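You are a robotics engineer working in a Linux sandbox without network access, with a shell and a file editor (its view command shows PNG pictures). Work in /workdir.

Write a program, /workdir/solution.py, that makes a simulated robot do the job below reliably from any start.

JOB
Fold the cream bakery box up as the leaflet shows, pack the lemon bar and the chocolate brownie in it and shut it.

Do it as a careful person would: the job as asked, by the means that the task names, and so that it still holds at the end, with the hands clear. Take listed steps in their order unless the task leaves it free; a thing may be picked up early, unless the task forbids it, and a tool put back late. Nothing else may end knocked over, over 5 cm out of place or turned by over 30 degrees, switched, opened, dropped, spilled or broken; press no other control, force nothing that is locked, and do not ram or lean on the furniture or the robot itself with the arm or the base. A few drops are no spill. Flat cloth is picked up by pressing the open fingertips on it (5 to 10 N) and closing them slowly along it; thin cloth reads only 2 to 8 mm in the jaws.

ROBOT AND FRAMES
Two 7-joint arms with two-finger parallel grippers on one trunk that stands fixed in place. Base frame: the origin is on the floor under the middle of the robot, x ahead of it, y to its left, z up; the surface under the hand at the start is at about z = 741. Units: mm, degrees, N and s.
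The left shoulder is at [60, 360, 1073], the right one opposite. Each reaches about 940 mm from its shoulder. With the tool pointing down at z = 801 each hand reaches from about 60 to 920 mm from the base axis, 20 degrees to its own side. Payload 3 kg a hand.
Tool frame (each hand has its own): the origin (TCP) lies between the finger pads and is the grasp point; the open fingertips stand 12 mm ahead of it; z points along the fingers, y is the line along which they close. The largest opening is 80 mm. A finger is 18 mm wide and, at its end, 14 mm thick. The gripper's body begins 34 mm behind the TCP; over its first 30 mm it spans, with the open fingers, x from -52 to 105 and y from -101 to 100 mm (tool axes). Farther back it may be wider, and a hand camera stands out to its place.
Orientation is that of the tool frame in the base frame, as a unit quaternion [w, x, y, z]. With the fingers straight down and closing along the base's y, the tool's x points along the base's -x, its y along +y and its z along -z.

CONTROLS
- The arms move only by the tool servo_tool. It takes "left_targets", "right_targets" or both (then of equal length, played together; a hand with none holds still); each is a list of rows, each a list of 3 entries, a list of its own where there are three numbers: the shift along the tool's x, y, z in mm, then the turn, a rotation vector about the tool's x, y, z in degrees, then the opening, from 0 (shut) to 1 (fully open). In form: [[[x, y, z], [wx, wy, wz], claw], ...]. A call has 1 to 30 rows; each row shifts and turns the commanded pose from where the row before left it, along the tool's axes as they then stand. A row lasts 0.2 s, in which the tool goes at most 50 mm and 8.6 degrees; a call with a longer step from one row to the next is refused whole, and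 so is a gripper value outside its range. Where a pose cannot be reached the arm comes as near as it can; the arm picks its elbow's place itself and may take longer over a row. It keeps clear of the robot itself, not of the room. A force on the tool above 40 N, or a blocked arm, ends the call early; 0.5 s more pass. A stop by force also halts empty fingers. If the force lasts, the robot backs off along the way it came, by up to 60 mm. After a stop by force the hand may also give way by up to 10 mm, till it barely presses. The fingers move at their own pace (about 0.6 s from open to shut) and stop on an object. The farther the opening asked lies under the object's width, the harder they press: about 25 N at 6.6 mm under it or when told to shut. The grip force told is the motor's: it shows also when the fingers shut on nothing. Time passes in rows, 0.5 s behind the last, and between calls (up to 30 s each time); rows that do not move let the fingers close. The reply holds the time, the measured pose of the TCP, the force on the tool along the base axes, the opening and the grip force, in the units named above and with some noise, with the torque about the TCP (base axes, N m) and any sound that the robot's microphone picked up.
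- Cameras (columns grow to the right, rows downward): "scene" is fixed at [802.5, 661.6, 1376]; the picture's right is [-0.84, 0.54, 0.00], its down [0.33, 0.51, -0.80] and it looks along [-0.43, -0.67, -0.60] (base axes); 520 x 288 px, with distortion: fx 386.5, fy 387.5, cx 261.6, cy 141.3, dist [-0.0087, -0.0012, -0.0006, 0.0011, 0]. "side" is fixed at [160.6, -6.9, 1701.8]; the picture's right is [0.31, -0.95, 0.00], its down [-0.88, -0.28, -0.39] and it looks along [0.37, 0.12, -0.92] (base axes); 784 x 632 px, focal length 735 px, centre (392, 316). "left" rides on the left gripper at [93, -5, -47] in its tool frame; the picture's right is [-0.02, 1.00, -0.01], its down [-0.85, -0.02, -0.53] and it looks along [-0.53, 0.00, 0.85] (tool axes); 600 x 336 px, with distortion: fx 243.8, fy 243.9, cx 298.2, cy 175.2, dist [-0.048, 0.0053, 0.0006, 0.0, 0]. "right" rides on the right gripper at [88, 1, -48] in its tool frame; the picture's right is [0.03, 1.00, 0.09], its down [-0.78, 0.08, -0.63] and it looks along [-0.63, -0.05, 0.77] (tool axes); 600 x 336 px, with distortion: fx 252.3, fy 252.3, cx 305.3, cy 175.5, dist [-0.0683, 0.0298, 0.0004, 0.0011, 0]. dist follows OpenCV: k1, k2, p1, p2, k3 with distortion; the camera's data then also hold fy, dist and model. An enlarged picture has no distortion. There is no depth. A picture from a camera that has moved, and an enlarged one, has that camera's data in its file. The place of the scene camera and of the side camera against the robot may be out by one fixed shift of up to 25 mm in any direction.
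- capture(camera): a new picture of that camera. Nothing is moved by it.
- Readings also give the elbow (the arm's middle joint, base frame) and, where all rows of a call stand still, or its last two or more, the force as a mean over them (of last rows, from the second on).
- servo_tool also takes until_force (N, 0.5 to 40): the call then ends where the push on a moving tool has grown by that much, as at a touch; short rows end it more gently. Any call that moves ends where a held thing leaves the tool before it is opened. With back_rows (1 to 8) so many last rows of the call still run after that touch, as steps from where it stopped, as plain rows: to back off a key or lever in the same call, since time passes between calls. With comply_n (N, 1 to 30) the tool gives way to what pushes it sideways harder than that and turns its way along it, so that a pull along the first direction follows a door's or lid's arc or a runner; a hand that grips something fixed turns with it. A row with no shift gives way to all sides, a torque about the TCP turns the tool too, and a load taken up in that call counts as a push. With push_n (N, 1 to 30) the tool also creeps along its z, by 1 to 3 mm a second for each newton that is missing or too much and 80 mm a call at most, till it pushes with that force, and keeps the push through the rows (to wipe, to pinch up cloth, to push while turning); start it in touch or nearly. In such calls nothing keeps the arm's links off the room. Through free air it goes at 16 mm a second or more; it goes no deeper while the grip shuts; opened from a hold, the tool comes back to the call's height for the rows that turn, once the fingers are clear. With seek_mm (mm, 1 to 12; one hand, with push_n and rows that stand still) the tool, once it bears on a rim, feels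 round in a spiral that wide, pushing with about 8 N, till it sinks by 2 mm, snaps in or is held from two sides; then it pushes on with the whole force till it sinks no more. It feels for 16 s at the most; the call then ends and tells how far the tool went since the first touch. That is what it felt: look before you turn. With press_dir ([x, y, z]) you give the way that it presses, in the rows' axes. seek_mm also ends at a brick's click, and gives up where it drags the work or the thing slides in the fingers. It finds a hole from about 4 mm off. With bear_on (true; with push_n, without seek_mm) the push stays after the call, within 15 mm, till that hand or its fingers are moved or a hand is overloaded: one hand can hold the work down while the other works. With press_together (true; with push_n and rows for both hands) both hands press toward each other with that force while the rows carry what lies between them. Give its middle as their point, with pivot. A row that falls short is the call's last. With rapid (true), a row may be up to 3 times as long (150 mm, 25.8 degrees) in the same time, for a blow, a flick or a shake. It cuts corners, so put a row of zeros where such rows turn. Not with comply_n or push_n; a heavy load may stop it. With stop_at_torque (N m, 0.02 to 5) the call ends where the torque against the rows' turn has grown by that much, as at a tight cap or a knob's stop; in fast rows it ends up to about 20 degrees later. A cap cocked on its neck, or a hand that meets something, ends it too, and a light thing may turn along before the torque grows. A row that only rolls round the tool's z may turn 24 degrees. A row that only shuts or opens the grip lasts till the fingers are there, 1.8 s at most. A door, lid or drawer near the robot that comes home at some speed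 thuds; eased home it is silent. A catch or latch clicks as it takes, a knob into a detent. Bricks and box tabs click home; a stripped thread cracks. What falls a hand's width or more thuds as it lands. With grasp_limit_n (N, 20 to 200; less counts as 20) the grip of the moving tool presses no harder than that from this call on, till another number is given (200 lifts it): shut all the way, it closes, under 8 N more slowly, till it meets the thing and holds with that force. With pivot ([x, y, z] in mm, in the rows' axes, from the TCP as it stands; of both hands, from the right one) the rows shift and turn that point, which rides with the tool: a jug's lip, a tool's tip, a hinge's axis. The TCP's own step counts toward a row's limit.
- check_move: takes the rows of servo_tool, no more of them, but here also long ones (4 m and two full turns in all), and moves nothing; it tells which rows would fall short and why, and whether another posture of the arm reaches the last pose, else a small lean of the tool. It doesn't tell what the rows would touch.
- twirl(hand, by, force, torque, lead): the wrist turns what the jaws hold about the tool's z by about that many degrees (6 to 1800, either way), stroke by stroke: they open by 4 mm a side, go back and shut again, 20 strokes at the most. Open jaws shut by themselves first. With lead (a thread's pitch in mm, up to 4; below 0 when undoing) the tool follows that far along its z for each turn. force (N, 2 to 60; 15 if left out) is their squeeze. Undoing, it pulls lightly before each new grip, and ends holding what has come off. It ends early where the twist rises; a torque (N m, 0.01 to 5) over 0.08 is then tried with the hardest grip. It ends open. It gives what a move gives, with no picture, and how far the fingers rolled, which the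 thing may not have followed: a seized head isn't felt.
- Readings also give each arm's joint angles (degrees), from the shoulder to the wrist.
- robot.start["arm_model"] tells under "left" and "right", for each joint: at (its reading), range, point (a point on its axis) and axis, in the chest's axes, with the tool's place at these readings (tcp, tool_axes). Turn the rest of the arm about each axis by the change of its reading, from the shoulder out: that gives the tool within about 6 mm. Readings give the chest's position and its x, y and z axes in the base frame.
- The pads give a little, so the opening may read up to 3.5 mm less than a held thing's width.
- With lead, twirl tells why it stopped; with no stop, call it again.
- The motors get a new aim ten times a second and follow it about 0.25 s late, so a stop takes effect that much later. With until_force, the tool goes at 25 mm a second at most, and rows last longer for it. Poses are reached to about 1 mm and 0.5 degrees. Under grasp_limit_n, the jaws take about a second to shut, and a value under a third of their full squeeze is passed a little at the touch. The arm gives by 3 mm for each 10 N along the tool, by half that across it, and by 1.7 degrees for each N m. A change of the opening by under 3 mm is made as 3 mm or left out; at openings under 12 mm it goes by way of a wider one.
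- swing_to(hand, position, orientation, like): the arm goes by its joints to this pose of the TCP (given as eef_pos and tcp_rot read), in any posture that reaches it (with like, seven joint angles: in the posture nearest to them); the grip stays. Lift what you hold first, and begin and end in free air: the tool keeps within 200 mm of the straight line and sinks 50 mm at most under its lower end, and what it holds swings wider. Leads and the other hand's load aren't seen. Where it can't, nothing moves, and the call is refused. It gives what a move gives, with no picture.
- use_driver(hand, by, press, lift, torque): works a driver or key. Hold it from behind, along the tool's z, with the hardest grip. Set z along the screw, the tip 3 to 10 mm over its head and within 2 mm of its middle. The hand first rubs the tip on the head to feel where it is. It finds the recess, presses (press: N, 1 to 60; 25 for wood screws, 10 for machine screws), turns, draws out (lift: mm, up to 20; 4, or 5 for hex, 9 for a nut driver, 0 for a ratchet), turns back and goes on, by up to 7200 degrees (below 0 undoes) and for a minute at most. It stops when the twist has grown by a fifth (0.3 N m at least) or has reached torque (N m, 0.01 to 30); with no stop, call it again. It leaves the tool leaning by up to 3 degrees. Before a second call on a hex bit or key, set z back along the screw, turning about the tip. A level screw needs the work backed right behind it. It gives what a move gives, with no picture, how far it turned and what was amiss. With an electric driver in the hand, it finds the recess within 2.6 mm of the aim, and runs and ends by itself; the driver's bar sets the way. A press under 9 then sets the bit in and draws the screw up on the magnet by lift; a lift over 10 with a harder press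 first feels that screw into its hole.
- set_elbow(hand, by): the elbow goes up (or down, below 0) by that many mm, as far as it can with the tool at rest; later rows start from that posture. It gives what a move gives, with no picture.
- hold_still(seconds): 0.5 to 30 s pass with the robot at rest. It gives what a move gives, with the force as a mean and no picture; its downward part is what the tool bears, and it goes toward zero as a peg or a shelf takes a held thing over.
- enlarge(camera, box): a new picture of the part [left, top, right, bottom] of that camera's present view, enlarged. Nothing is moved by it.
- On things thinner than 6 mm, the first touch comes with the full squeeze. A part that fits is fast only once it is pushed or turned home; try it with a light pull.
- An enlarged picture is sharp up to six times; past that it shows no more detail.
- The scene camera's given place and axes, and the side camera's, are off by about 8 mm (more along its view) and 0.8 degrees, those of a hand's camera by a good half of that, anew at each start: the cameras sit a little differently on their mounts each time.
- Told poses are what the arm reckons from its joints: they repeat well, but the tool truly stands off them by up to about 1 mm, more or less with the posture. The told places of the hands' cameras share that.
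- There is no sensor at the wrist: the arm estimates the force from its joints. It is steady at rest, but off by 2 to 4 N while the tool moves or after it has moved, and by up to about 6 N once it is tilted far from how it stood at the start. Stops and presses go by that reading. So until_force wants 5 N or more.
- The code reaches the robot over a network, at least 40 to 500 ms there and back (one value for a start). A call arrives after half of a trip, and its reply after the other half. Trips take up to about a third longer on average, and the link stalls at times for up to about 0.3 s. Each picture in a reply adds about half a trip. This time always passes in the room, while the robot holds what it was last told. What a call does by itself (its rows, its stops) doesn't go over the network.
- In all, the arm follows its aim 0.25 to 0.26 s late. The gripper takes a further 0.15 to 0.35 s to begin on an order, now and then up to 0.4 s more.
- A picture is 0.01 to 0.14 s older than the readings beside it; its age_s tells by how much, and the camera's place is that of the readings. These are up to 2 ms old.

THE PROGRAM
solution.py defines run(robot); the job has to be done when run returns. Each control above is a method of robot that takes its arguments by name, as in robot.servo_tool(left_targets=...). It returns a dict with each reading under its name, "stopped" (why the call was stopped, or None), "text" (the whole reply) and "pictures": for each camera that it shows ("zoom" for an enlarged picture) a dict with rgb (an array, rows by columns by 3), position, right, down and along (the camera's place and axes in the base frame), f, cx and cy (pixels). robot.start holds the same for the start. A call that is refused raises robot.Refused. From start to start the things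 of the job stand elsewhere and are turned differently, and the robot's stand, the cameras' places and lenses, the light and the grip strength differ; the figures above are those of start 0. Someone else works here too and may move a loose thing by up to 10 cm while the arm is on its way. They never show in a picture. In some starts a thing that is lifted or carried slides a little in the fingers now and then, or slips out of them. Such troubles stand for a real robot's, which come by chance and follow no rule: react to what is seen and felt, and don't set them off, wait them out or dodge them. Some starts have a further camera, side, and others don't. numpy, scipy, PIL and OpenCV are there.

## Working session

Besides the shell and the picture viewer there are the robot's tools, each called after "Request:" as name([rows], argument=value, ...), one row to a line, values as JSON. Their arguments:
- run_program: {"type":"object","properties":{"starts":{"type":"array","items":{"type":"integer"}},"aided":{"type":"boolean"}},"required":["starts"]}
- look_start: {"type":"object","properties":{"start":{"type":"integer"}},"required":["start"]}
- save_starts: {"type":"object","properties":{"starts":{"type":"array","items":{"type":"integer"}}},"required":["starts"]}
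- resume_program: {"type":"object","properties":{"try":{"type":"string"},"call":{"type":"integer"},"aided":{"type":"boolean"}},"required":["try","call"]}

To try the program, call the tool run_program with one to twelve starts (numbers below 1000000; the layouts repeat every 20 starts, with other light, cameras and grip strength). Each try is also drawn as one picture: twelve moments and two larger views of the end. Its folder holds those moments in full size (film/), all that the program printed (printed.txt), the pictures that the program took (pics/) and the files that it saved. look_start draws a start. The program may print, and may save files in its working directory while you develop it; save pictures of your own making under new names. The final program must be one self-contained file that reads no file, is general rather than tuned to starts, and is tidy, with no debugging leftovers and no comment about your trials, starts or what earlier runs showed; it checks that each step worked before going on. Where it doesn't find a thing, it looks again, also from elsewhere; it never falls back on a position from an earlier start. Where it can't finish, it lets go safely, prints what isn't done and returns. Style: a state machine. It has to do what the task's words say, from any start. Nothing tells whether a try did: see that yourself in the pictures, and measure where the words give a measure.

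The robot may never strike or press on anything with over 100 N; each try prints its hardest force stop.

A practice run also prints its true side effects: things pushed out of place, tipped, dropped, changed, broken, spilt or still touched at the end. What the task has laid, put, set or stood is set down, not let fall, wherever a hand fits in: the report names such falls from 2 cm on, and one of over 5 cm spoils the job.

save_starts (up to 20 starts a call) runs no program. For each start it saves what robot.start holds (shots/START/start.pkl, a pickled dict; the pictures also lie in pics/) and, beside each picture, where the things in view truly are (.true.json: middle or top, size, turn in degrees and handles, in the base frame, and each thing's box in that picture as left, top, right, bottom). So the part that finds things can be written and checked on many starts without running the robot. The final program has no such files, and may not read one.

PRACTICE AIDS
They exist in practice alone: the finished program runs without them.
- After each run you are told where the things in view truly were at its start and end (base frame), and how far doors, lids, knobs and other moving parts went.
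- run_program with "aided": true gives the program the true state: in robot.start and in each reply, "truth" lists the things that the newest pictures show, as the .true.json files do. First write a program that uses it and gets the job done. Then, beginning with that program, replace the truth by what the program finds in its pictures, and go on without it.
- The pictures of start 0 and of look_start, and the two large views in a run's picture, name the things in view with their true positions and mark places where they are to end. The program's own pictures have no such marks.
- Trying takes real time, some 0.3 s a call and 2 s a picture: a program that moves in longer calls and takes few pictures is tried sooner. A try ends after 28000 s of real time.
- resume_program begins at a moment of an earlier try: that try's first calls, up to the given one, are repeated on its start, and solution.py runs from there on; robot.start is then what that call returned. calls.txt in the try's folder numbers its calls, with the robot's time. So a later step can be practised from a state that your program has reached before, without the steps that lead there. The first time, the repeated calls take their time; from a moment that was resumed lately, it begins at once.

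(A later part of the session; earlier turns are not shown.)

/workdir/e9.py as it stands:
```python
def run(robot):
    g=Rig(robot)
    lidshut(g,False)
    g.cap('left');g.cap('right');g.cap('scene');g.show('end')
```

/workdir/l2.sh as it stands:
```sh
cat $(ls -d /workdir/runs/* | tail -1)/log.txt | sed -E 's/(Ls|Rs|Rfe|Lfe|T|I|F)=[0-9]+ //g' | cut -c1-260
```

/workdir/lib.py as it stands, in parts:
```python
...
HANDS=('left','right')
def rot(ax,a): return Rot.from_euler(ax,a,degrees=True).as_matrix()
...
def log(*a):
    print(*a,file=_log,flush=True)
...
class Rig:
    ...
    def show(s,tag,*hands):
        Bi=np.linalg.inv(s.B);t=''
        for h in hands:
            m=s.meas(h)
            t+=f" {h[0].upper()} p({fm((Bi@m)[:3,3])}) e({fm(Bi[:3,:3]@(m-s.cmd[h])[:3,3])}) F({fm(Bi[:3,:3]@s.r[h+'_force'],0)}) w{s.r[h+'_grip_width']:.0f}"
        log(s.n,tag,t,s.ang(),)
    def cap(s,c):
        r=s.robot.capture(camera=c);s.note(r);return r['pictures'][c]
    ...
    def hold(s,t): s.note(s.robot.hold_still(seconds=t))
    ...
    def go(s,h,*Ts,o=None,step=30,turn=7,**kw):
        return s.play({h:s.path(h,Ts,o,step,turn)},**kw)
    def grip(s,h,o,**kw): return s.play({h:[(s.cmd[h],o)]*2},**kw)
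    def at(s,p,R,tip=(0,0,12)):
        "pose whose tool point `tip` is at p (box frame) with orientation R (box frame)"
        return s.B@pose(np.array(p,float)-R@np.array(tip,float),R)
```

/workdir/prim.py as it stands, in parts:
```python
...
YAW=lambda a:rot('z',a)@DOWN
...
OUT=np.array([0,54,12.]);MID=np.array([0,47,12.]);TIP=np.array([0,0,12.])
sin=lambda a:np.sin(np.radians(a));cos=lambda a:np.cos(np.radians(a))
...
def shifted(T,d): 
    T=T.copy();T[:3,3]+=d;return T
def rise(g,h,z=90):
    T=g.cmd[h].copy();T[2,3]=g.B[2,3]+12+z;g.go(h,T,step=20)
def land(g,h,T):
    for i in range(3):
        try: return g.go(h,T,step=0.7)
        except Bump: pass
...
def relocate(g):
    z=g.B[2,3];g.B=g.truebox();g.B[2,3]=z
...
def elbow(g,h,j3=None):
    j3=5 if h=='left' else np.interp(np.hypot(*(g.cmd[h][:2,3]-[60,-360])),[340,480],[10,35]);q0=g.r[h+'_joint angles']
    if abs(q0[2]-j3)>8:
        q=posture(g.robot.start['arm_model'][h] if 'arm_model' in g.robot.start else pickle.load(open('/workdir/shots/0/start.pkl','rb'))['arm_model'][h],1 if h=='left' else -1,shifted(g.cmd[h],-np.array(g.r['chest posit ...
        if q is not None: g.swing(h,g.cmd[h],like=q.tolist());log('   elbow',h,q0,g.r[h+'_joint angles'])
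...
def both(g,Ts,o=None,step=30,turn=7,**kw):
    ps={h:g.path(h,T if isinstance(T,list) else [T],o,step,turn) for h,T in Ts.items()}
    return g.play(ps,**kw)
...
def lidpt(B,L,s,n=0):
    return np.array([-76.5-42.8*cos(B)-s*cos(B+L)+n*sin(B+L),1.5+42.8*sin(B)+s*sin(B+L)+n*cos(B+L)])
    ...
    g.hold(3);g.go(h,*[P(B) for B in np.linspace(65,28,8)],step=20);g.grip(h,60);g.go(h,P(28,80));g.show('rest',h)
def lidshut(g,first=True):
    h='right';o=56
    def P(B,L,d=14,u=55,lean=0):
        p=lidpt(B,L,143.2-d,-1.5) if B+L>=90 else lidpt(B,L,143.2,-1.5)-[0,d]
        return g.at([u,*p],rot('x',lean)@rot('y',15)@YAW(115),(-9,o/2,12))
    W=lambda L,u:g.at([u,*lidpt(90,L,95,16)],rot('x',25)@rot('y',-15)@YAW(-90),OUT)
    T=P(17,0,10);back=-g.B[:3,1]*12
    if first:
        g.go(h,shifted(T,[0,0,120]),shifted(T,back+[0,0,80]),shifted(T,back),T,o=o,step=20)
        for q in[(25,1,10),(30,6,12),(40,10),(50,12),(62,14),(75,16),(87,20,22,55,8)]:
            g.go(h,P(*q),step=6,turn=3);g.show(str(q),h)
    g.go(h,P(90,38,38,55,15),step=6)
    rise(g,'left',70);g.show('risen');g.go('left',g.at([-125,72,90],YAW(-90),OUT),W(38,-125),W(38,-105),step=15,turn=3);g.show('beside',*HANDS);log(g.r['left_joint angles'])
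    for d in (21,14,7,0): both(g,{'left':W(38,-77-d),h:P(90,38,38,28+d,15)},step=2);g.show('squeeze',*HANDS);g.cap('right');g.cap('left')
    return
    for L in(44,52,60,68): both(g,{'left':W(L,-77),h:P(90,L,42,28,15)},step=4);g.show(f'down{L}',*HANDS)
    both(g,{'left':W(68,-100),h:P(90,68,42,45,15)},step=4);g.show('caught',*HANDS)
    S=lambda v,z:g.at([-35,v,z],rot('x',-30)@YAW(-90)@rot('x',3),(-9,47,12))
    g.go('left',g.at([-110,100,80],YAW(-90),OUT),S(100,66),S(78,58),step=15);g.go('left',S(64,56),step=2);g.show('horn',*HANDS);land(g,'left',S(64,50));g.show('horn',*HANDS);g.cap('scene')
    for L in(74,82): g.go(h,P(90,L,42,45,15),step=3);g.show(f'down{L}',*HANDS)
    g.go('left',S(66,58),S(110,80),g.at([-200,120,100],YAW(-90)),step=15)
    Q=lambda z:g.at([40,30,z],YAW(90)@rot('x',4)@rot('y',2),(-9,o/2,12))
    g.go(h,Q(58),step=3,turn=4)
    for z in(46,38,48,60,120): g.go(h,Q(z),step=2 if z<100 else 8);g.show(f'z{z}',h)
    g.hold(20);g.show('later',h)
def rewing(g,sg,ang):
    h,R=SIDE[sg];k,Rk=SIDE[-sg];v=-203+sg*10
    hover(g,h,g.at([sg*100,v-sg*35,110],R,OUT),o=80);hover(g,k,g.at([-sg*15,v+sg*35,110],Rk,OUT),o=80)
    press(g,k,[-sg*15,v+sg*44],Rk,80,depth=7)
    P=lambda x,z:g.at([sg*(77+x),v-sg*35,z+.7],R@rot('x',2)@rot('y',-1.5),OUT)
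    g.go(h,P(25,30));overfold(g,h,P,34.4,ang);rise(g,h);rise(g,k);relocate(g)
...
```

```bash
cd /workdir && ./l2.sh | sed -E 's/(Lbe|Rbe)=[0-9]+ //g' | grep -v "elbow\|seat\|raised\|name"; python - <<'E'
import cv2,glob,numpy as np
f=sorted(glob.glob('runs/049_start10/pics/*.png'))[-11:]
print(f)
im=[cv2.resize(cv2.imread(f[i]),(600,336)) for i in (0,1,6,7)]
cv2.imwrite('v/b.png',np.vstack([np.hstack(im[:2]),np.hstack(im[2:])]))
E
```

```text
resumed /workdir/runs/048_start10/states.pkl
317 risen  B=91 lid=36 flap=92 Lw=53 Rw=53 box(613,-111,737,-51,t0)
318 beside  L p(-160.7,-4.9,107.3) e(-0.4,-0.4,0.2) F(-0,0,-1) w80 R p(85.7,-10.5,133.8) e(-0.6,-0.1,0.9) F(0,-1,1) w56 B=91 lid=35 flap=92 Lw=53 Rw=53 box(615,-109,736,-50,t0)
[60.9, 24.2, -24.2, 130.3, -57.0, 13.1, -49.7]
319 squeeze  L p(-153.2,-4.7,106.8) e(0.1,-0.2,-0.3) F(0,-1,-1) w80 R p(80.7,-10.4,133.5) e(0.4,0.0,0.5) F(1,-1,0) w56 B=91 lid=33 flap=92 Lw=53 Rw=53 box(617,-107,736,-48,t0)
322 squeeze  L p(-146.5,-4.0,107.5) e(-0.3,0.5,0.4) F(0,-0,-0) w80 R p(73.6,-10.5,133.0) e(0.3,-0.1,0.0) F(-0,-0,0) w56 B=90 lid=30 flap=92 Lw=56 Rw=57 box(628,-102,736,-42,t0)
325 squeeze  L p(-139.6,-4.4,107.5) e(-0.4,0.0,0.4) F(-3,-0,-1) w80 R p(67.5,-10.7,133.8) e(1.2,-0.2,0.8) F(4,-0,1) w56 B=88 lid=30 flap=92 Lw=64 Rw=76 box(626,-98,736,-39,t0)
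328 squeeze  L p(-134.4,-4.5,107.4) e(-2.1,-0.1,0.3) F(-9,-2,0) w80 R p(63.3,-10.6,133.0) e(4.0,-0.1,-0.0) F(10,1,-1) w57 B=88 lid=30 flap=92 Lw=97 Rw=78 box(627,-101,737,-39,t0)
333 end  B=88 lid=30 flap=92 Lw=97 Rw=78 box(627,-101,737,-39,t0)
['runs/049_start10/pics/373_right.png', 'runs/049_start10/pics/374_left.png', 'runs/049_start10/pics/376_right.png', 'runs/049_start10/pics/377_left.png', 'runs/049_start10/pics/379_right.png', 'runs/049_start10/pics/380_left.png', 'runs/049_start10/pics/382_right.png', 'runs/049_start10/pics/383_left.png', 'runs/049_start10/pics/384_left.png', 'runs/049_start10/pics/385_right.png', 'runs/049_start10/pics/386_scene.png']
```

View /workdir/v/b.png

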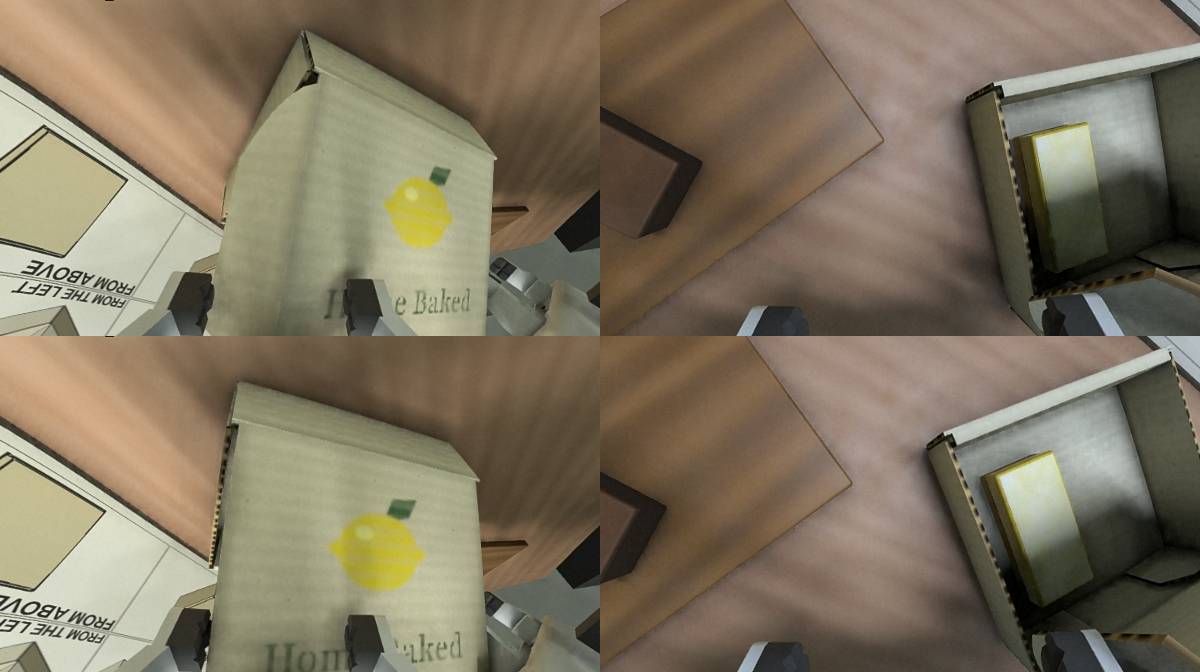

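```bash
cd /workdir; python - <<'E'
s=open('prim.py').read()
a=s.index('def lidshut(');b=s.index("def rewing")
s=s[:a]+'''def lidshut(g):
    h='right';o=14
    def P(B,L,d=18):
        p=lidpt(B,L,143.2-d,-1.5) if B+L>=90 else lidpt(B,L,143.2,-1.5)-[0,d]
        return g.at([108,*p],YAW(90),(-24,21,-34))
    def palm(L,t,y,dv=6): return g.at([78,*(lidpt(90,L,144.7,-1.5)+[dv,0])],rot('y',t)@YAW(90),(0,21+y,-34))
    W=lambda sg,L,u:g.at([sg*u,*(lidpt(90,L,123,34.4)+[-7,-13])],rot('y',22*sg)@YAW(90*sg),(0,21 if sg>0 else 54,12))
    T=P(22,0);back=-g.B[:3,1]*20
    g.go(h,shifted(T,[0,0,120]),shifted(T,back+[0,0,80]),shifted(T,back),T,o=o,step=20)
    for q in[(30,2),(40,8),(50,10),(62,12),(75,14),(87,20),(90,34)]:
        g.go(h,P(*q),step=6,turn=3);g.show(str(q),h)
    g.go(h,P(90,38,0),palm(38,0,30),step=4);g.show('palm',h);g.go(h,palm(38,22,48),step=4,turn=3);g.show('tilt',h)
    rise(g,'left',70);g.show('risen');g.go('left',g.at([-125,72,90],YAW(-90),OUT),W(-1,38,130),W(-1,38,106),step=15,turn=3);g.show('beside',*HANDS);log(g.r['left_joint angles'])
    for u in (96,86,77): both(g,{'left':W(-1,38,u),h:W(1,38,u)},step=2);g.show('squeeze',*HANDS);g.cap('right');g.cap('left')
    for L in(44,52,60): both(g,{'left':W(-1,L,77),h:W(1,L,77)},step=3);g.show(f'down{L}',*HANDS)
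    both(g,{'left':W(-1,60,100),h:palm(60,22,48,0)},step=4);g.show('caught',*HANDS)
    g.go(h,palm(68,2,40,-8),step=4,turn=3);g.show('68',h)
    S=lambda v,z:g.at([-45,v,z],rot('x',-30)@YAW(-90)@rot('x',3),(-9,47,12))
    g.go('left',g.at([-125,60,75],YAW(-90),OUT),g.at([-110,110,80],YAW(-90),OUT),S(100,66),S(78,58),step=15);g.go('left',S(64,56),step=2);g.show('horn',*HANDS);land(g,'left',S(64,50));g.show('horn',*HANDS);g.cap('scene')
    for L in(74,82): g.go(h,palm(L,2,40,-8),step=3);g.show(f'down{L}',*HANDS)
    Q=lambda z:g.at([-45,55,z],YAW(-90)@rot('x',4)@rot('y',-4),(9,54,12))
    g.go('left',S(66,58),S(85,85),Q(85),step=10);g.go('left',Q(60),step=3)
    g.go(h,shifted(g.cmd[h],g.B[:3,0]*60+[0,0,100]))
    for z in(46,38,48,60,120): g.go('left',Q(z),step=2 if z<100 else 8);g.show(f'z{z}','left')
    g.hold(20);g.show('later')
'''+s[b:]
open('prim.py','w').write(s)
open('e9.py','w').write('''def run(robot):
    g=Rig(robot)
    lidshut(g)
    g.cap('left');g.cap('right');g.cap('scene');g.show('end')
''')
E
cat lib.py prim.py e9.py > solution.py
```

```text
(no output)
```

Request:
resume_program(try="047_start10", call=304, aided=true)

```text
start 10: the program ran to its end; ended at 764 s after 34 calls; force stops 0; side effects: none; picture: runs/050_start10/film.png
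truly, at the start (base frame, mm): cream bakery box middle [472.0, -193.0, 736.0], turned -174.0 degrees; lemon bar middle [460.0, 151.0, 758.0], turned 55.0 degrees; cream bakery box inside top [472.0, -195.0, 738.0], turned -174.0 degrees; chocolate brownie middle [536.0, 123.0, 758.0], turned -91.0 degrees; serving board middle [506.0, 153.0, 740.0], turned -116.0 degrees; cream bakery box back wall middle [481.0, -291.0, 736.0], turned to -0.0 degrees (shut 90.0, open 0.0); cream bakery box left back ear middle [584.0, -281.0, 736.0], turned to 0.0 degrees (shut 90.0, open 0.0); cream bakery box left side middle [574.0, -183.0, 736.0], turned to 0.0 degrees (shut 90.0, open 0.0); cream bakery box right back ear middle [379.0, -301.0, 736.0], turned to 0.0 degrees (shut 90.0, open 0.0); cream bakery box right side middle [369.0, -203.0, 736.0], turned to 0.0 degrees (shut 90.0, open 0.0); cream bakery box lid middle [490.0, -384.0, 736.0], turned to 0.0 degrees (shut 90.0, open 0.0); cream bakery box left lid wing middle [583.0, -378.0, 736.0], turned to 0.0 degrees (shut 90.0, open 0.0); cream bakery box front wall middle [462.0, -96.0, 736.0], turned to -0.0 degrees (shut 90.0, open 0.0); cream bakery box right lid wing middle [398.0, -396.0, 736.0], turned to 0.0 degrees (shut 90.0, open 0.0); cream bakery box wall top middle [460.0, -71.0, 736.0], turned to -0.0 degrees (shut 90.0, open 0.0); cream bakery box left front ear middle [565.0, -84.0, 736.0], turned to -0.0 degrees (shut 90.0, open 0.0)
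truly, at the end (base frame, mm): cream bakery box middle [611.0, -109.0, 736.0], turned 129.0 degrees; lemon bar middle [588.0, -85.0, 750.0], turned 39.0 degrees; cream bakery box inside top [610.0, -111.0, 738.0], turned 129.0 degrees; chocolate brownie middle [488.0, 172.0, 758.0], turned -92.0 degrees; cream bakery box left side middle [663.0, -173.0, 758.0], turned to 88.8 degrees (shut 90.0, open 0.0); cream bakery box right front ear middle [633.0, -20.0, 759.0], turned to 89.5 degrees (shut 90.0, open 0.0); cream bakery box right side middle [559.0, -46.0, 758.0], turned to 88.8 degrees (shut 90.0, open 0.0); cream bakery box wall top middle [668.0, -63.0, 780.0], turned to 84.6 degrees (shut 90.0, open 0.0); cream bakery box inner wall middle [665.0, -65.0, 759.0], turned to 94.4 degrees (shut 90.0, open 0.0); cream bakery box front wall middle [670.0, -61.0, 758.0], turned to 89.3 degrees (shut 90.0, open 0.0); cream bakery box left back ear middle [590.0, -202.0, 758.0], turned to 85.7 degrees (shut 90.0, open 0.0); bakery box leaflet middle [880.0, -100.0, 868.0], turned -90.0 degrees; cream bakery box right back ear middle [516.0, -113.0, 758.0], turned to 85.4 degrees (shut 90.0, open 0.0); serving board middle [506.0, 153.0, 740.0], turned -116.0 degrees; cream bakery box back wall middle [539.0, -168.0, 751.0], turned to 41.1 degrees (shut 90.0, open 0.0); cream bakery box right lid wing middle [449.0, -130.0, 834.0], turned to 52.8 degrees (shut 90.0, open 0.0)
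truly, parts that move: cream bakery box back wall turns from 90 (shut) to 0 (open) degrees: -0 at the start, -0.1 to 90.6 on the way, 41.1 at the end; cream bakery box left back ear turns from 90 (shut) to 0 (open) degrees: 0 at the start, 0 to 90.1 on the way, 85.7 at the end; cream bakery box left side turns from 90 (shut) to 0 (open) degrees: 0 at the start, 0 to 88.8 on the way, 88.8 at the end; cream bakery box right back ear turns from 90 (shut) to 0 (open) degrees: 0 at the start, 0 to 90.1 on the way, 85.4 at the end; cream bakery box right side turns from 90 (shut) to 0 (open) degrees: 0 at the start, 0 to 88.8 on the way, 88.8 at the end; cream bakery box lid turns from 90 (shut) to 0 (open) degrees: 0 at the start, -0.5 to 38.5 on the way, 37.8 at the end; cream bakery box left lid wing turns from 90 (shut) to 0 (open) degrees: 0 at the start, 0 to 102.2 on the way, 55.1 at the end; cream bakery box front wall turns from 90 (shut) to 0 (open) degrees: -0 at the start, -0 to 89.7 on the way, 89.3 at the end
```

```bash
cd /workdir && ./l2.sh | sed -E 's/(Lbe|Rbe)=[0-9]+ //g' | grep -v "elbow\|seat\|raised\|name"
```

```text
resumed /workdir/runs/047_start10/states.pkl
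308 (30, 2)  R p(128.8,-260.1,46.5) e(-0.2,-0.4,1.0) F(-0,-2,-2) w14 B=28 flap=92 Lw=55 box(612,-111,736,-52,t0)
309 (40, 8)  R p(128.6,-230.1,82.8) e(-0.4,0.0,0.4) F(-1,-4,-1) w14 B=41 lid=4 flap=92 Lw=55 box(613,-111,736,-51,t0)
310 (50, 10)  R p(128.8,-201.0,106.1) e(-0.3,-0.2,0.6) F(-0,-3,0) w14 B=50 lid=7 flap=92 Lw=55 box(613,-111,736,-51,t0)
311 (62, 12)  R p(128.6,-161.7,124.7) e(-0.3,-0.2,0.2) F(-0,-3,-0) w14 B=62 lid=9 flap=92 Lw=55 Rw=53 box(613,-111,737,-51,t0)
312 (75, 14)  R p(128.9,-116.2,134.1) e(-0.1,-0.6,0.1) F(1,-2,-2) w14 B=76 lid=9 flap=92 Lw=55 Rw=53 box(613,-111,737,-51,t0)
313 (87, 20)  R p(128.7,-67.7,130.4) e(-0.3,-0.1,-0.0) F(1,-2,-1) w14 B=91 lid=12 flap=92 Lw=55 Rw=53 box(613,-111,737,-51,t0)
314 (90, 34)  R p(128.5,-32.5,115.2) e(-0.5,-0.8,0.2) F(-1,-3,1) w14 B=91 lid=29 flap=92 Lw=55 Rw=53 box(613,-111,737,-51,t0)
315 palm  R p(129.0,17.1,126.0) e(0.0,-0.3,0.7) F(1,-3,1) w14 lid=36 flap=92 Lw=55 Rw=53 box(613,-112,736,-51,t0)
316 tilt  R p(129.7,17.1,103.1) e(0.5,-0.3,1.2) F(1,1,2) w14 lid=38 flap=92 Lw=55 Rw=53 box(613,-112,736,-51,t0)
317 risen  B=87 lid=38 flap=92 Lw=55 Rw=53 box(612,-111,736,-51,t0)
318 beside  L p(-160.9,19.2,97.8) e(-0.3,-0.1,-0.1) F(-1,-0,0) w80 R p(129.1,17.4,102.9) e(-0.1,-0.0,1.0) F(0,1,2) w14 lid=38 flap=92 Lw=55 Rw=53 box(612,-111,736,-51,t0)
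[15.7, 25.9, 17.9, 135.1, -2.4, -0.3, -108.2]
319 squeeze  L p(-150.5,19.3,97.8) e(0.1,-0.0,-0.1) F(-2,1,0) w80 R p(119.3,19.3,110.7) e(-0.6,-0.0,0.5) F(2,-0,-2) w14 B=41 Lw=55 Rw=53 box(611,-109,736,-51,t0)
322 squeeze  L p(-141.0,19.2,98.1) e(-0.5,-0.1,0.1) F(-1,-0,0) w80 R p(110.0,19.3,110.6) e(-0.0,-0.0,0.3) F(1,0,-1) w14 B=41 Lw=55 Rw=53 box(611,-109,736,-51,t0)
325 squeeze  L p(-131.9,19.6,97.9) e(-0.3,0.2,-0.0) F(-1,0,-0) w80 R p(100.7,19.1,110.1) e(-0.3,-0.2,-0.2) F(1,-0,-0) w14 B=41 Lw=55 Rw=53 box(611,-109,736,-51,t0)
328 down44  L p(-131.5,27.1,86.6) e(-0.0,0.4,-0.2) F(-0,-1,1) w80 R p(100.7,26.3,99.6) e(-0.3,-0.4,0.4) F(0,-1,-0) w14 B=41 Lw=55 Rw=53 box(611,-109,736,-51,t0)
329 down52  L p(-131.3,34.9,70.7) e(0.3,0.3,-0.1) F(-0,-1,1) w80 R p(101.1,34.6,83.5) e(0.1,-0.0,0.3) F(-1,-0,-0) w14 B=41 Lw=55 box(611,-109,736,-51,t0)
330 down60  L p(-131.7,40.5,53.9) e(-0.1,0.3,-0.0) F(-1,-0,-0) w80 R p(101.1,40.5,66.3) e(0.1,0.3,0.0) F(-0,-0,1) w14 B=41 Lw=55 box(611,-109,736,-51,t0)
331 caught  L p(-154.5,40.8,54.4) e(0.1,0.6,0.5) F(-1,-1,0) w80 R p(129.7,47.7,60.9) e(0.5,-0.3,0.3) F(-1,0,-1) w14 B=41 Lw=55 box(611,-109,736,-51,t0)
332 68  R p(138.3,49.0,64.4) e(0.5,-0.1,0.6) F(-0,0,0) w14 Lw=55 Rw=53 box(611,-109,736,-51,t0)
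334 horn  L p(-91.2,79.0,63.9) e(0.1,-0.0,-0.2) F(-1,0,-0) w80 R p(137.7,49.2,64.3) e(0.0,0.1,0.5) F(-0,-1,1) w14 B=41 Lw=55 box(611,-109,736,-51,t0)
335 horn  L p(-90.7,79.2,60.6) e(0.7,0.2,2.6) F(-4,-1,6) w80 R p(137.8,49.0,64.4) e(0.0,-0.1,0.6) F(-0,-1,0) w14 B=41 Lw=55 box(611,-110,736,-51,t0)
337 down74  L p(-90.6,79.3,60.6) e(0.7,0.3,2.6) F(-4,-1,6) w80 R p(138.1,53.6,49.8) e(0.3,-0.6,0.3) F(-0,-1,0) w14 B=41 Lw=55 box(611,-110,736,-51,t0)
338 down82  L p(-90.6,79.3,60.6) e(0.7,0.3,2.6) F(-4,-1,6) w80 R p(137.0,58.5,29.8) e(-0.8,-0.1,-0.1) F(-0,-1,0) w14 B=41 Lw=55 box(611,-110,736,-51,t0)
   SHORT left [26.   3.9  1.6]  | 
339 short  L p(-94.4,72.7,97.6) e(3.6,25.8,-3.7) F(-0,-0,-1) w80 R p(137.2,58.5,29.7) e(-0.6,-0.1,-0.2) F(-1,-1,-0) w14 B=41 Rw=53 box(611,-109,736,-51,t0)
[17.0, 41.5, 14.5, 94.4, 5.8, 54.9, -116.4] [28.9, 54.6, -17.9, 84.0, 23.4, 45.9, -37.6]
left hand would fall short: row 1 (row 1: the arm would meet the other arm; short by 26.0 mm and 14.0 degrees; no clear posture reaches the last pose from here; it does with the tool turned by [-12.0, -9.0, 1.0] degrees about the base axes)
```

```bash
cd /workdir && python - <<'E'
s=open('prim.py').read()
s=s.replace("def palm(L,t,y,dv=6)","def palm(L,t,y,dv=-3)").replace("(0,21+y,-34))","(0,21+y,-37))")
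s=s.replace("g.go(h,shifted(T,[0,0,120]),shifted(T,back+[0,0,80]),shifted(T,back),T,o=o,step=20)\n    for q in[(30,2)","g.go(h,shifted(T,[0,0,120]),shifted(T,back+[0,0,80]),o=o,step=20);elbow(g,h,35);g.go(h,shifted(T,back),T,step=20)\n    for q in[(30,2)")
s=s.replace("    j3=5 if h=='left' else np.interp","    j3=j3 if j3 is not None else 5 if h=='left' else np.interp")
s=s.replace("h:W(1,38,u)}","h:palm(38,22,(u-59.6)/cos(22))}").replace("h:W(1,L,77)}","h:palm(L,22,18.8)}")
s=s.replace("g.at([-45,55,z],YAW(-90)@rot('x',4)@rot('y',-4),(9,54,12))","g.at([-45,58,z],rot('x',-25)@YAW(-90)@rot('x',4),(9,54,12))")
s=s.replace("g.show('68',h)","g.show('68',h);log(g.r['right_joint angles'])")
open('prim.py','w').write(s)
E
cat lib.py prim.py e9.py > solution.py
```

```text
(no output)
```

Request:
resume_program(try="047_start10", call=304, aided=true)

```text
start 10: the program ran to its end; ended at 805 s after 46 calls; force stops 0; side effects: none; picture: runs/051_start10/film.png
truly, at the start (base frame, mm): cream bakery box middle [472.0, -193.0, 736.0], turned -174.0 degrees; lemon bar middle [460.0, 151.0, 758.0], turned 55.0 degrees; cream bakery box inside top [472.0, -195.0, 738.0], turned -174.0 degrees; chocolate brownie middle [536.0, 123.0, 758.0], turned -91.0 degrees; serving board middle [506.0, 153.0, 740.0], turned -116.0 degrees; cream bakery box back wall middle [481.0, -291.0, 736.0], turned to -0.0 degrees (shut 90.0, open 0.0); cream bakery box left back ear middle [584.0, -281.0, 736.0], turned to 0.0 degrees (shut 90.0, open 0.0); cream bakery box left side middle [574.0, -183.0, 736.0], turned to 0.0 degrees (shut 90.0, open 0.0); cream bakery box right back ear middle [379.0, -301.0, 736.0], turned to 0.0 degrees (shut 90.0,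 open 0.0); cream bakery box right side middle [369.0, -203.0, 736.0], turned to 0.0 degrees (shut 90.0, open 0.0); cream bakery box lid middle [490.0, -384.0, 736.0], turned to 0.0 degrees (shut 90.0, open 0.0); cream bakery box left lid wing middle [583.0, -378.0, 736.0], turned to 0.0 degrees (shut 90.0, open 0.0); cream bakery box front wall middle [462.0, -96.0, 736.0], turned to -0.0 degrees (shut 90.0, open 0.0); cream bakery box right lid wing middle [398.0, -396.0, 736.0], turned to 0.0 degrees (shut 90.0, open 0.0); cream bakery box wall top middle [460.0, -71.0, 736.0], turned to -0.0 degrees (shut 90.0, open 0.0); cream bakery box left front ear middle [565.0, -84.0, 736.0], turned to -0.0 degrees (shut 90.0, open 0.0)
truly, at the end (base frame, mm): cream bakery box middle [589.0, -107.0, 736.0], turned 140.0 degrees; lemon bar middle [564.0, -87.0, 750.0], turned 49.0 degrees; cream bakery box inside top [588.0, -108.0, 738.0], turned 140.0 degrees; chocolate brownie middle [488.0, 172.0, 758.0], turned -92.0 degrees; cream bakery box wall top middle [636.0, -51.0, 780.0], turned to 84.1 degrees (shut 90.0, open 0.0); cream bakery box inner wall middle [634.0, -54.0, 759.0], turned to 94.9 degrees (shut 90.0, open 0.0); cream bakery box front wall middle [639.0, -48.0, 758.0], turned to 89.4 degrees (shut 90.0, open 0.0); cream bakery box right side middle [526.0, -54.0, 758.0], turned to 88.7 degrees (shut 90.0, open 0.0); bakery box leaflet middle [880.0, -100.0, 868.0], turned -90.0 degrees; cream bakery box left side middle [652.0, -160.0, 758.0], turned to 88.7 degrees (shut 90.0, open 0.0); cream bakery box right back ear middle [497.0, -127.0, 758.0], turned to 85.4 degrees (shut 90.0, open 0.0); cream bakery box left lid wing middle [575.0, -261.0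, 839.0], turned to 43.8 degrees (shut 90.0, open 0.0); cream bakery box right lid wing middle [440.0, -146.0, 839.0], turned to 44.8 degrees (shut 90.0, open 0.0); serving board middle [506.0, 153.0, 740.0], turned -116.0 degrees; cream bakery box left back ear middle [585.0, -201.0, 758.0], turned to 85.7 degrees (shut 90.0, open 0.0); cream bakery box back wall middle [529.0, -178.0, 751.0], turned to 43.0 degrees (shut 90.0, open 0.0)
truly, parts that move: cream bakery box back wall turns from 90 (shut) to 0 (open) degrees: -0 at the start, -0 to 90.6 on the way, 43 at the end; cream bakery box left back ear turns from 90 (shut) to 0 (open) degrees: 0 at the start, 0 to 100.5 on the way, 85.7 at the end; cream bakery box left side turns from 90 (shut) to 0 (open) degrees: 0 at the start, 0 to 88.8 on the way, 88.7 at the end; cream bakery box right back ear turns from 90 (shut) to 0 (open) degrees: 0 at the start, 0 to 90.1 on the way, 85.4 at the end; cream bakery box right side turns from 90 (shut) to 0 (open) degrees: 0 at the start, 0 to 88.8 on the way, 88.7 at the end; cream bakery box lid turns from 90 (shut) to 0 (open) degrees: 0 at the start, -0.3 to 52.3 on the way, 52.3 at the end; cream bakery box left lid wing turns from 90 (shut) to 0 (open) degrees: 0 at the start, 0 to 70.6 on the way, 43.8 at the end; cream bakery box front wall turns from 90 (shut) to 0 (open) degrees: -0 at the start, -0 to 89.4 on the way, 89.4 at the end
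```

```bash
cd /workdir && ./l2.sh | sed -E 's/(Lbe|Rbe)=[0-9]+ //g' | tail -n +9
```

```text
316 (90, 34)  R p(129.0,-32.4,114.9) e(-0.0,-0.7,-0.1) F(1,-4,1) w14 B=91 lid=29 flap=92 Lw=55 Rw=53 box(613,-111,737,-51,t0)
317 palm  R p(128.4,9.1,123.1) e(-0.6,0.7,0.8) F(0,-2,2) w14 B=91 lid=38 flap=92 Lw=55 Rw=53 box(613,-111,736,-51,t0)
318 tilt  R p(128.3,8.0,100.3) e(0.2,-0.4,1.3) F(1,2,3) w14 B=89 lid=39 flap=92 Lw=55 Rw=53 box(613,-111,736,-51,t0)
319 risen  B=89 lid=39 flap=92 Lw=55 Rw=53 box(612,-111,736,-51,t0)
320 beside  L p(-160.5,19.0,97.9) e(0.1,-0.3,-0.0) F(-1,0,0) w80 R p(128.2,8.4,99.9) e(0.1,-0.1,0.9) F(1,2,2) w14 B=89 lid=39 flap=92 Lw=55 Rw=53 box(612,-111,736,-51,t0)
[17.1, 25.7, 16.7, 135.2, -2.1, -0.5, -107.9]
321 squeeze  L p(-150.4,19.0,97.5) e(0.2,-0.4,-0.4) F(-2,0,-1) w80 R p(120.0,8.6,103.4) e(0.0,0.2,1.1) F(3,1,2) w14 B=90 lid=37 flap=92 Lw=55 Rw=60 box(607,-107,737,-50,t0)
324 squeeze  L p(-141.2,19.6,97.6) e(-0.7,0.3,-0.4) F(-4,0,-0) w80 R p(112.2,7.7,106.7) e(2.1,-0.7,0.3) F(5,-1,-0) w14 lid=36 flap=92 Lw=57 Rw=84 box(604,-105,736,-49,t0)
327 squeeze  L p(-132.1,20.5,99.2) e(-0.5,1.1,1.3) F(-4,1,1) w80 R p(103.2,7.6,110.2) e(2.3,-0.8,0.2) F(6,-1,0) w14 lid=36 flap=92 Lw=71 Rw=102 box(602,-105,736,-49,t0)
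330 down44  L p(-131.6,27.1,87.0) e(-0.1,0.3,0.2) F(0,-1,0) w80 R p(101.4,20.0,100.9) e(0.3,0.0,0.7) F(-0,-1,2) w14 lid=41 flap=97 Lw=70 Rw=57 box(598,-106,736,-46,t0)
331 down52  L p(-131.8,34.1,70.9) e(-0.3,-0.5,0.1) F(-1,0,0) w80 R p(102.2,33.7,89.5) e(1.2,0.1,4.2) F(-0,-4,8) w14 lid=46 flap=100 Lw=59 Rw=56 box(596,-109,736,-43,t0)
332 down60  L p(-132.0,40.1,54.3) e(-0.4,-0.1,0.4) F(-1,0,0) w80 R p(104.1,45.4,75.5) e(3.0,0.4,6.8) F(3,1,12) w14 lid=52 flap=105 Lw=43 Rw=43 box(595,-109,736,-42,t0)
333 caught  L p(-154.7,40.0,54.4) e(-0.1,-0.2,0.5) F(0,0,0) w80 R p(127.5,47.7,57.2) e(-0.6,-0.4,-0.5) F(-1,1,0) w14 lid=52 flap=92 Lw=42 Rw=42 box(590,-107,736,-40,t0)
334 68  R p(138.4,49.4,60.8) e(0.8,0.3,-0.0) F(-1,-1,0) w14 B=43 Lw=44 box(589,-107,736,-40,t0)
[-6.0, 51.1, 24.3, 88.1, -23.5, 46.7, -12.3]
336 horn  L p(-91.0,78.5,64.3) e(0.3,-0.6,0.2) F(-1,-1,-1) w80 R p(137.5,49.0,61.1) e(-0.2,-0.1,0.3) F(1,0,0) w14 B=43 Lw=44 box(589,-107,736,-40,t0)
337 horn  L p(-91.1,78.9,58.0) e(0.3,-0.1,-0.0) F(-1,-0,-1) w80 R p(137.5,49.0,61.1) e(-0.2,-0.1,0.3) F(1,0,0) w14 B=43 Lw=44 box(589,-107,736,-40,t0)
339 down74  L p(-91.0,79.0,58.0) e(0.3,-0.1,-0.0) F(-1,-0,-2) w80 R p(137.7,54.6,46.5) e(0.1,0.4,-0.0) F(-0,0,1) w14 B=43 Lw=44 box(589,-107,736,-40,t0)
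340 down82  L p(-91.1,78.9,58.1) e(0.3,-0.1,0.1) F(-1,-0,-1) w80 R p(137.8,58.4,27.0) e(0.2,-0.3,0.2) F(0,-0,-0) w14 B=43 Lw=44 box(589,-107,736,-40,t0)
344 z46  L p(-98.1,57.0,64.1) e(-0.0,0.6,0.0) F(-1,-1,-0) w80 B=43 Lw=44 box(589,-107,736,-40,t0)
345 z38  L p(-97.1,56.8,61.9) e(1.0,0.4,5.8) F(-5,-3,12) w79 B=43 Lw=44 box(589,-107,736,-40,t0)
346 z48  L p(-98.0,56.6,66.1) e(0.0,0.1,0.1) F(-1,-0,-0) w80 B=43 Lw=44 box(589,-107,736,-40,t0)
347 z60  L p(-97.9,56.6,78.0) e(0.2,0.1,-0.1) F(-1,-0,-0) w80 B=43 Lw=44 box(589,-107,736,-40,t0)
348 z120  L p(-97.9,56.3,138.3) e(0.2,-0.2,0.2) F(-2,-0,-1) w80 Lw=44 Rw=45 box(589,-107,736,-40,t0)
349 later  Lw=44 Rw=45 box(589,-107,736,-40,t0)
352 end  B=43 Lw=44 Rw=45 box(589,-107,736,-40,t0)
```

```bash
cd /workdir && python - <<'E'
s=open('prim.py').read()
a=s.index("    def palm(");b=s.index("    T=P(22,0)")
s=s[:a]+'''    def palm(sg,L,u,t=14,dz=0): return g.at([sg*78,*(lidpt(90,L,144.7,-1.5)+[-4,dz])],rot('y',sg*t)@YAW(90*sg),(0,o/2+14+(u-78+49*sin(t))/cos(t),-37))
    pair=lambda L,u:{'left':palm(-1,L,u),h:palm(1,L,u)}
'''+s[b:]
a=s.index("    g.go(h,P(90,38,0)");b=s.index("    S=lambda v,z")
s=s[:a]+'''    g.go(h,P(90,36,0),palm(1,36,108,0),step=4);g.show('palm',h);g.go(h,palm(1,36,106),step=4,turn=3);g.show('tilt',h)
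    rise(g,'left',70);g.go('left',(g.at([-160,72,90],YAW(-90)),o),palm(-1,36,160,dz=6),palm(-1,36,106,dz=4),step=15,turn=3);g.show('beside',*HANDS);log(g.r['left_joint angles'])
    for u in (92,80,75,71): both(g,pair(36,u),step=2);g.show('squeeze',*HANDS)
    g.cap('right');g.cap('left')
    for L in(44,52,60): both(g,pair(L,71),step=3);g.show(f'down{L}',*HANDS)
    both(g,pair(60,100),step=4);g.show('caught',*HANDS)
    g.go('left',palm(-1,60,106,dz=8),palm(-1,60,160,dz=8),step=8);g.go(h,palm(1,68,104,2),step=4,turn=3);g.show('68',h);g.grip('left',80)
'''+s[b:]
s=s.replace("h='right';o=14\n    def P(B,L,d=18)","h='right';o=26\n    def P(B,L,d=18)").replace("YAW(90),(-24,21,-34))","YAW(90),(-24,o/2+14,-34))").replace("palm(L,2,40,-8)","palm(1,L,104,2)")
open('prim.py','w').write(s)
E
cat lib.py prim.py e9.py > solution.py
```

```text
(no output)
```

Request:
resume_program(try="047_start10", call=304, aided=true)

```text
start 10: the program ran to its end; ended at 768 s after 34 calls; force stops 0; side effects: bake box roll is still touched; bake box flap is still touched; bake box lid is still touched; picture: runs/052_start10/film.png
truly, at the start (base frame, mm): cream bakery box middle [472.0, -193.0, 736.0], turned -174.0 degrees; lemon bar middle [460.0, 151.0, 758.0], turned 55.0 degrees; cream bakery box inside top [472.0, -195.0, 738.0], turned -174.0 degrees; chocolate brownie middle [536.0, 123.0, 758.0], turned -91.0 degrees; serving board middle [506.0, 153.0, 740.0], turned -116.0 degrees; cream bakery box back wall middle [481.0, -291.0, 736.0], turned to -0.0 degrees (shut 90.0, open 0.0); cream bakery box left back ear middle [584.0, -281.0, 736.0], turned to 0.0 degrees (shut 90.0, open 0.0); cream bakery box left side middle [574.0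, -183.0, 736.0], turned to 0.0 degrees (shut 90.0, open 0.0); cream bakery box right back ear middle [379.0, -301.0, 736.0], turned to 0.0 degrees (shut 90.0, open 0.0); cream bakery box right side middle [369.0, -203.0, 736.0], turned to 0.0 degrees (shut 90.0, open 0.0); cream bakery box lid middle [490.0, -384.0, 736.0], turned to 0.0 degrees (shut 90.0, open 0.0); cream bakery box left lid wing middle [583.0, -378.0, 736.0], turned to 0.0 degrees (shut 90.0, open 0.0); cream bakery box front wall middle [462.0, -96.0, 736.0], turned to -0.0 degrees (shut 90.0, open 0.0); cream bakery box right lid wing middle [398.0, -396.0, 736.0], turned to 0.0 degrees (shut 90.0, open 0.0); cream bakery box wall top middle [460.0, -71.0, 736.0], turned to -0.0 degrees (shut 90.0, open 0.0); cream bakery box left front ear middle [565.0, -84.0, 736.0], turned to -0.0 degrees (shut 90.0, open 0.0)
truly, at the end (base frame, mm): cream bakery box middle [607.0, -114.0, 740.0], turned 132.0 degrees; lemon bar middle [584.0, -89.0, 754.0], turned 42.0 degrees; cream bakery box inside top [606.0, -115.0, 742.0], turned 132.0 degrees; chocolate brownie middle [488.0, 172.0, 758.0], turned -92.0 degrees; cream bakery box right front ear middle [625.0, -23.0, 759.0], turned to 89.5 degrees (shut 90.0, open 0.0); cream bakery box left side middle [663.0, -173.0, 762.0], turned to 89.2 degrees (shut 90.0, open 0.0); cream bakery box left lid wing middle [661.0, -170.0, 785.0], turned to 87.0 degrees (shut 90.0, open 0.0); cream bakery box right lid wing middle [556.0, -55.0, 785.0], turned to 87.0 degrees (shut 90.0, open 0.0); cream bakery box wall top middle [663.0, -63.0, 780.0], turned to 91.2 degrees (shut 90.0, open 0.0); cream bakery box lid flap middle [658.0, -68.0, 797.0], turned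 to 93.6 degrees (shut 90.0, open 0.0); cream bakery box front wall middle [665.0, -61.0, 758.0], turned to 89.3 degrees (shut 90.0, open 0.0); cream bakery box right side middle [553.0, -52.0, 762.0], turned to 89.2 degrees (shut 90.0, open 0.0); cream bakery box inner wall middle [659.0, -66.0, 758.0], turned to 87.8 degrees (shut 90.0, open 0.0); cream bakery box lid middle [604.0, -116.0, 800.0], turned to 75.7 degrees (shut 90.0, open 0.0); bakery box leaflet middle [880.0, -100.0, 868.0], turned -90.0 degrees; cream bakery box left back ear middle [592.0, -205.0, 765.0], turned to 90.0 degrees (shut 90.0, open 0.0)
truly, parts that move: cream bakery box back wall turns from 90 (shut) to 0 (open) degrees: -0 at the start, -0 to 90.6 on the way, 90.4 at the end; cream bakery box left back ear turns from 90 (shut) to 0 (open) degrees: 0 at the start, 0 to 90.1 on the way, 90 at the end; cream bakery box left side turns from 90 (shut) to 0 (open) degrees: 0 at the start, 0 to 89.2 on the way, 89.2 at the end; cream bakery box right back ear turns from 90 (shut) to 0 (open) degrees: 0 at the start, 0 to 90.1 on the way, 90 at the end; cream bakery box right side turns from 90 (shut) to 0 (open) degrees: 0 at the start, 0 to 89.2 on the way, 89.2 at the end; cream bakery box lid turns from 90 (shut) to 0 (open) degrees: 0 at the start, -0.3 to 75.7 on the way, 75.7 at the end; cream bakery box left lid wing turns from 90 (shut) to 0 (open) degrees: 0 at the start, 0 to 90.6 on the way, 87 at the end; cream bakery box front wall turns from 90 (shut) to 0 (open) degrees: -0 at the start, -0 to 89.4 on the way, 89.3 at the end
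```

```bash
cd /workdir && ./l2.sh | sed -E 's/(Lbe|Rbe)=[0-9]+ //g' | tail -n +10
```

```text
317 palm  R p(134.8,3.2,125.7) e(-0.2,-0.2,0.4) F(2,-2,1) w26 B=91 lid=36 flap=92 Lw=55 Rw=53 box(613,-111,736,-51,t0)
318 tilt  R p(134.9,2.9,111.2) e(-0.2,-0.4,1.4) F(-1,0,3) w26 B=89 lid=37 flap=92 Lw=55 Rw=53 box(613,-111,736,-51,t0)
320 beside  L p(-135.3,3.1,113.5) e(-0.2,-0.3,-0.4) F(-1,-0,0) w26 R p(134.9,3.1,110.7) e(-0.2,-0.2,0.9) F(-0,0,2) w26 B=88 lid=38 flap=92 Lw=55 Rw=53 box(613,-111,736,-51,t0)
[23.0, 24.8, 13.4, 127.4, -6.1, 15.1, -100.4]
321 squeeze  L p(-121.3,3.1,114.0) e(-0.1,-0.2,0.6) F(-5,-0,0) w26 R p(123.4,3.0,113.4) e(2.3,-0.3,0.1) F(5,-0,-0) w26 B=89 lid=38 flap=92 Lw=63 Rw=63 box(609,-113,736,-50,t0)
322 squeeze  L p(-110.1,3.4,116.6) e(-1.0,0.1,0.2) F(-6,-0,1) w26 R p(111.7,2.9,116.7) e(2.6,-0.5,0.4) F(7,1,-2) w25 B=89 lid=37 flap=92 Lw=85 Rw=81 box(608,-116,737,-50,t0)
323 squeeze  L p(-107.6,3.8,117.0) e(-3.4,0.5,-0.6) F(-13,0,2) w24 R p(110.5,2.3,117.4) e(6.4,-1.0,-0.2) F(14,1,-2) w24 B=90 lid=36 flap=92 Lw=86 Rw=86 box(607,-117,737,-51,t0)
324 squeeze  L p(-105.8,4.1,117.2) e(-5.7,0.8,-1.5) F(-22,-0,2) w24 R p(110.5,1.0,118.7) e(10.4,-2.3,0.1) F(21,0,-2) w23 B=90 lid=36 flap=92 Lw=91 Rw=88 box(608,-119,738,-51,t1)
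327 down44  L p(-105.6,18.6,105.4) e(-5.5,-0.3,-0.4) F(-21,-3,2) w23 R p(109.6,17.0,107.1) e(9.5,-1.9,1.3) F(19,-1,-0) w23 lid=44 flap=92 Lw=90 Rw=91 box(610,-117,738,-51,t1)
328 down52  L p(-105.5,32.7,89.9) e(-5.4,0.1,-1.0) F(-20,-1,2) w23 R p(110.0,31.1,92.0) e(9.9,-1.5,1.1) F(20,-0,-0) w23 lid=52 flap=92 Lw=90 Rw=92 box(611,-116,738,-51,t1)
329 down60  L p(-105.2,44.1,72.7) e(-5.1,0.0,-1.6) F(-19,-2,1) w23 R p(110.1,42.4,75.3) e(10.0,-1.7,1.0) F(18,0,0) w23 lid=61 flap=92 Lw=90 Rw=92 box(611,-115,738,-51,t1)
330 caught  L p(-129.0,44.5,66.8) e(0.1,0.5,-0.3) F(-0,-0,-1) w26 R p(129.2,44.4,66.7) e(0.1,0.3,-0.3) F(-1,-0,-0) w26 lid=61 flap=92 Lw=86 Rw=86 box(610,-113,736,-50,t0)
332 68  R p(131.2,53.2,61.6) e(-0.2,0.1,0.6) F(1,-1,2) w26 lid=68 flap=92 Lw=86 Rw=86 box(607,-111,736,-49,t0)
335 horn  L p(-91.5,78.6,63.8) e(-0.2,-0.4,-0.3) F(-1,-1,-1) w80 R p(131.5,52.9,61.4) e(0.1,-0.2,0.4) F(1,-1,0) w26 lid=68 flap=92 Lw=86 Rw=86 box(607,-111,736,-49,t0)
336 horn  L p(-91.1,79.2,58.9) e(0.2,0.1,0.9) F(-3,-2,2) w80 R p(131.5,52.9,61.5) e(0.1,-0.2,0.5) F(1,-1,0) w26 lid=68 flap=92 Lw=86 Rw=86 box(607,-111,736,-49,t0)
338 down74  L p(-91.1,79.3,58.6) e(0.2,0.2,0.6) F(-1,-1,1) w80 R p(131.7,58.3,50.4) e(0.3,0.1,3.6) F(-0,-4,7) w26 lid=73 flap=93 Lw=87 Rw=87 box(607,-111,737,-49,t0)
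   SHORT right [ -2.9   1.4 -14.7]  | , 1.0]]
339 short  L p(-91.3,79.0,58.7) e(-0.1,-0.1,0.7) F(-0,0,-0) w80 R p(130.5,65.5,41.8) e(-0.9,2.9,14.7) F(-3,-7,26) w26 lid=76 flap=94 Lw=87 Rw=87 box(607,-113,740,-48,t3)
[9.4, 51.9, 21.0, 85.5, 9.9, 61.4, -122.8] [-6.0, 56.1, 26.1, 83.2, -23.9, 47.5, -13.4]
every row is in reach
```

```bash
cd /workdir; python - <<'E'
s=open('prim.py').read()
a=s.index("    g.go('left',palm(-1,60,106,dz=8)");b=s.index("def rewing")
s=s[:a]+'''def tuck(g):
    h='right'
    both(g,{k:[shifted(g.cmd[k],g.B[:3,0]*sg*8+[0,0,15]),shifted(g.cmd[k],g.B[:3,0]*sg*40+[0,0,70])] for k,sg in zip(HANDS,(-1,1))},step=8);g.show('free');g.hold(20);g.show('20 s');relocate(g)
    S=lambda v,z:g.at([-45,v,z],rot('x',-30)@YAW(-90)@rot('x',3),(-9,47,12))
    Q=lambda L,dz=0:g.at([30,*(lidpt(90,L,115,-1.5)+[0,dz])],YAW(90)@rot('x',4)@rot('y',2),(-9,54,12))
    g.go('left',g.at([-110,110,90],YAW(-90),OUT),S(100,66),S(78,58),step=15,o=80);g.go('left',S(64,56),step=2);land(g,'left',S(64,49));g.show('horn',*HANDS)
    g.go(h,Q(60,25),o=80,step=15);g.go(h,Q(68),step=4)
    for L in(74,81): g.go(h,Q(L),step=2);g.show(f'down{L}',*HANDS)
    g.go('left',S(66,58),S(110,80),g.at([-200,120,100],YAW(-90)),step=15)
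    for L,z in((88,0),(90,0),(92,0),(92,-6),(90,0),(90,10),(90,80)): g.go(h,Q(L,z),step=2 if z<50 else 8);g.show(f'L{L} z{z}',h)
    for i in range(2): g.hold(30);g.show('later')
'''+s[b:]
open('prim.py','w').write(s)
open('e9.py','w').write('''def run(robot):
    g=Rig(robot)
    tuck(g)
    g.cap('left');g.cap('right');g.cap('scene');g.show('end')
''')
E
cat lib.py prim.py e9.py > solution.py
```

```text
(no output)
```

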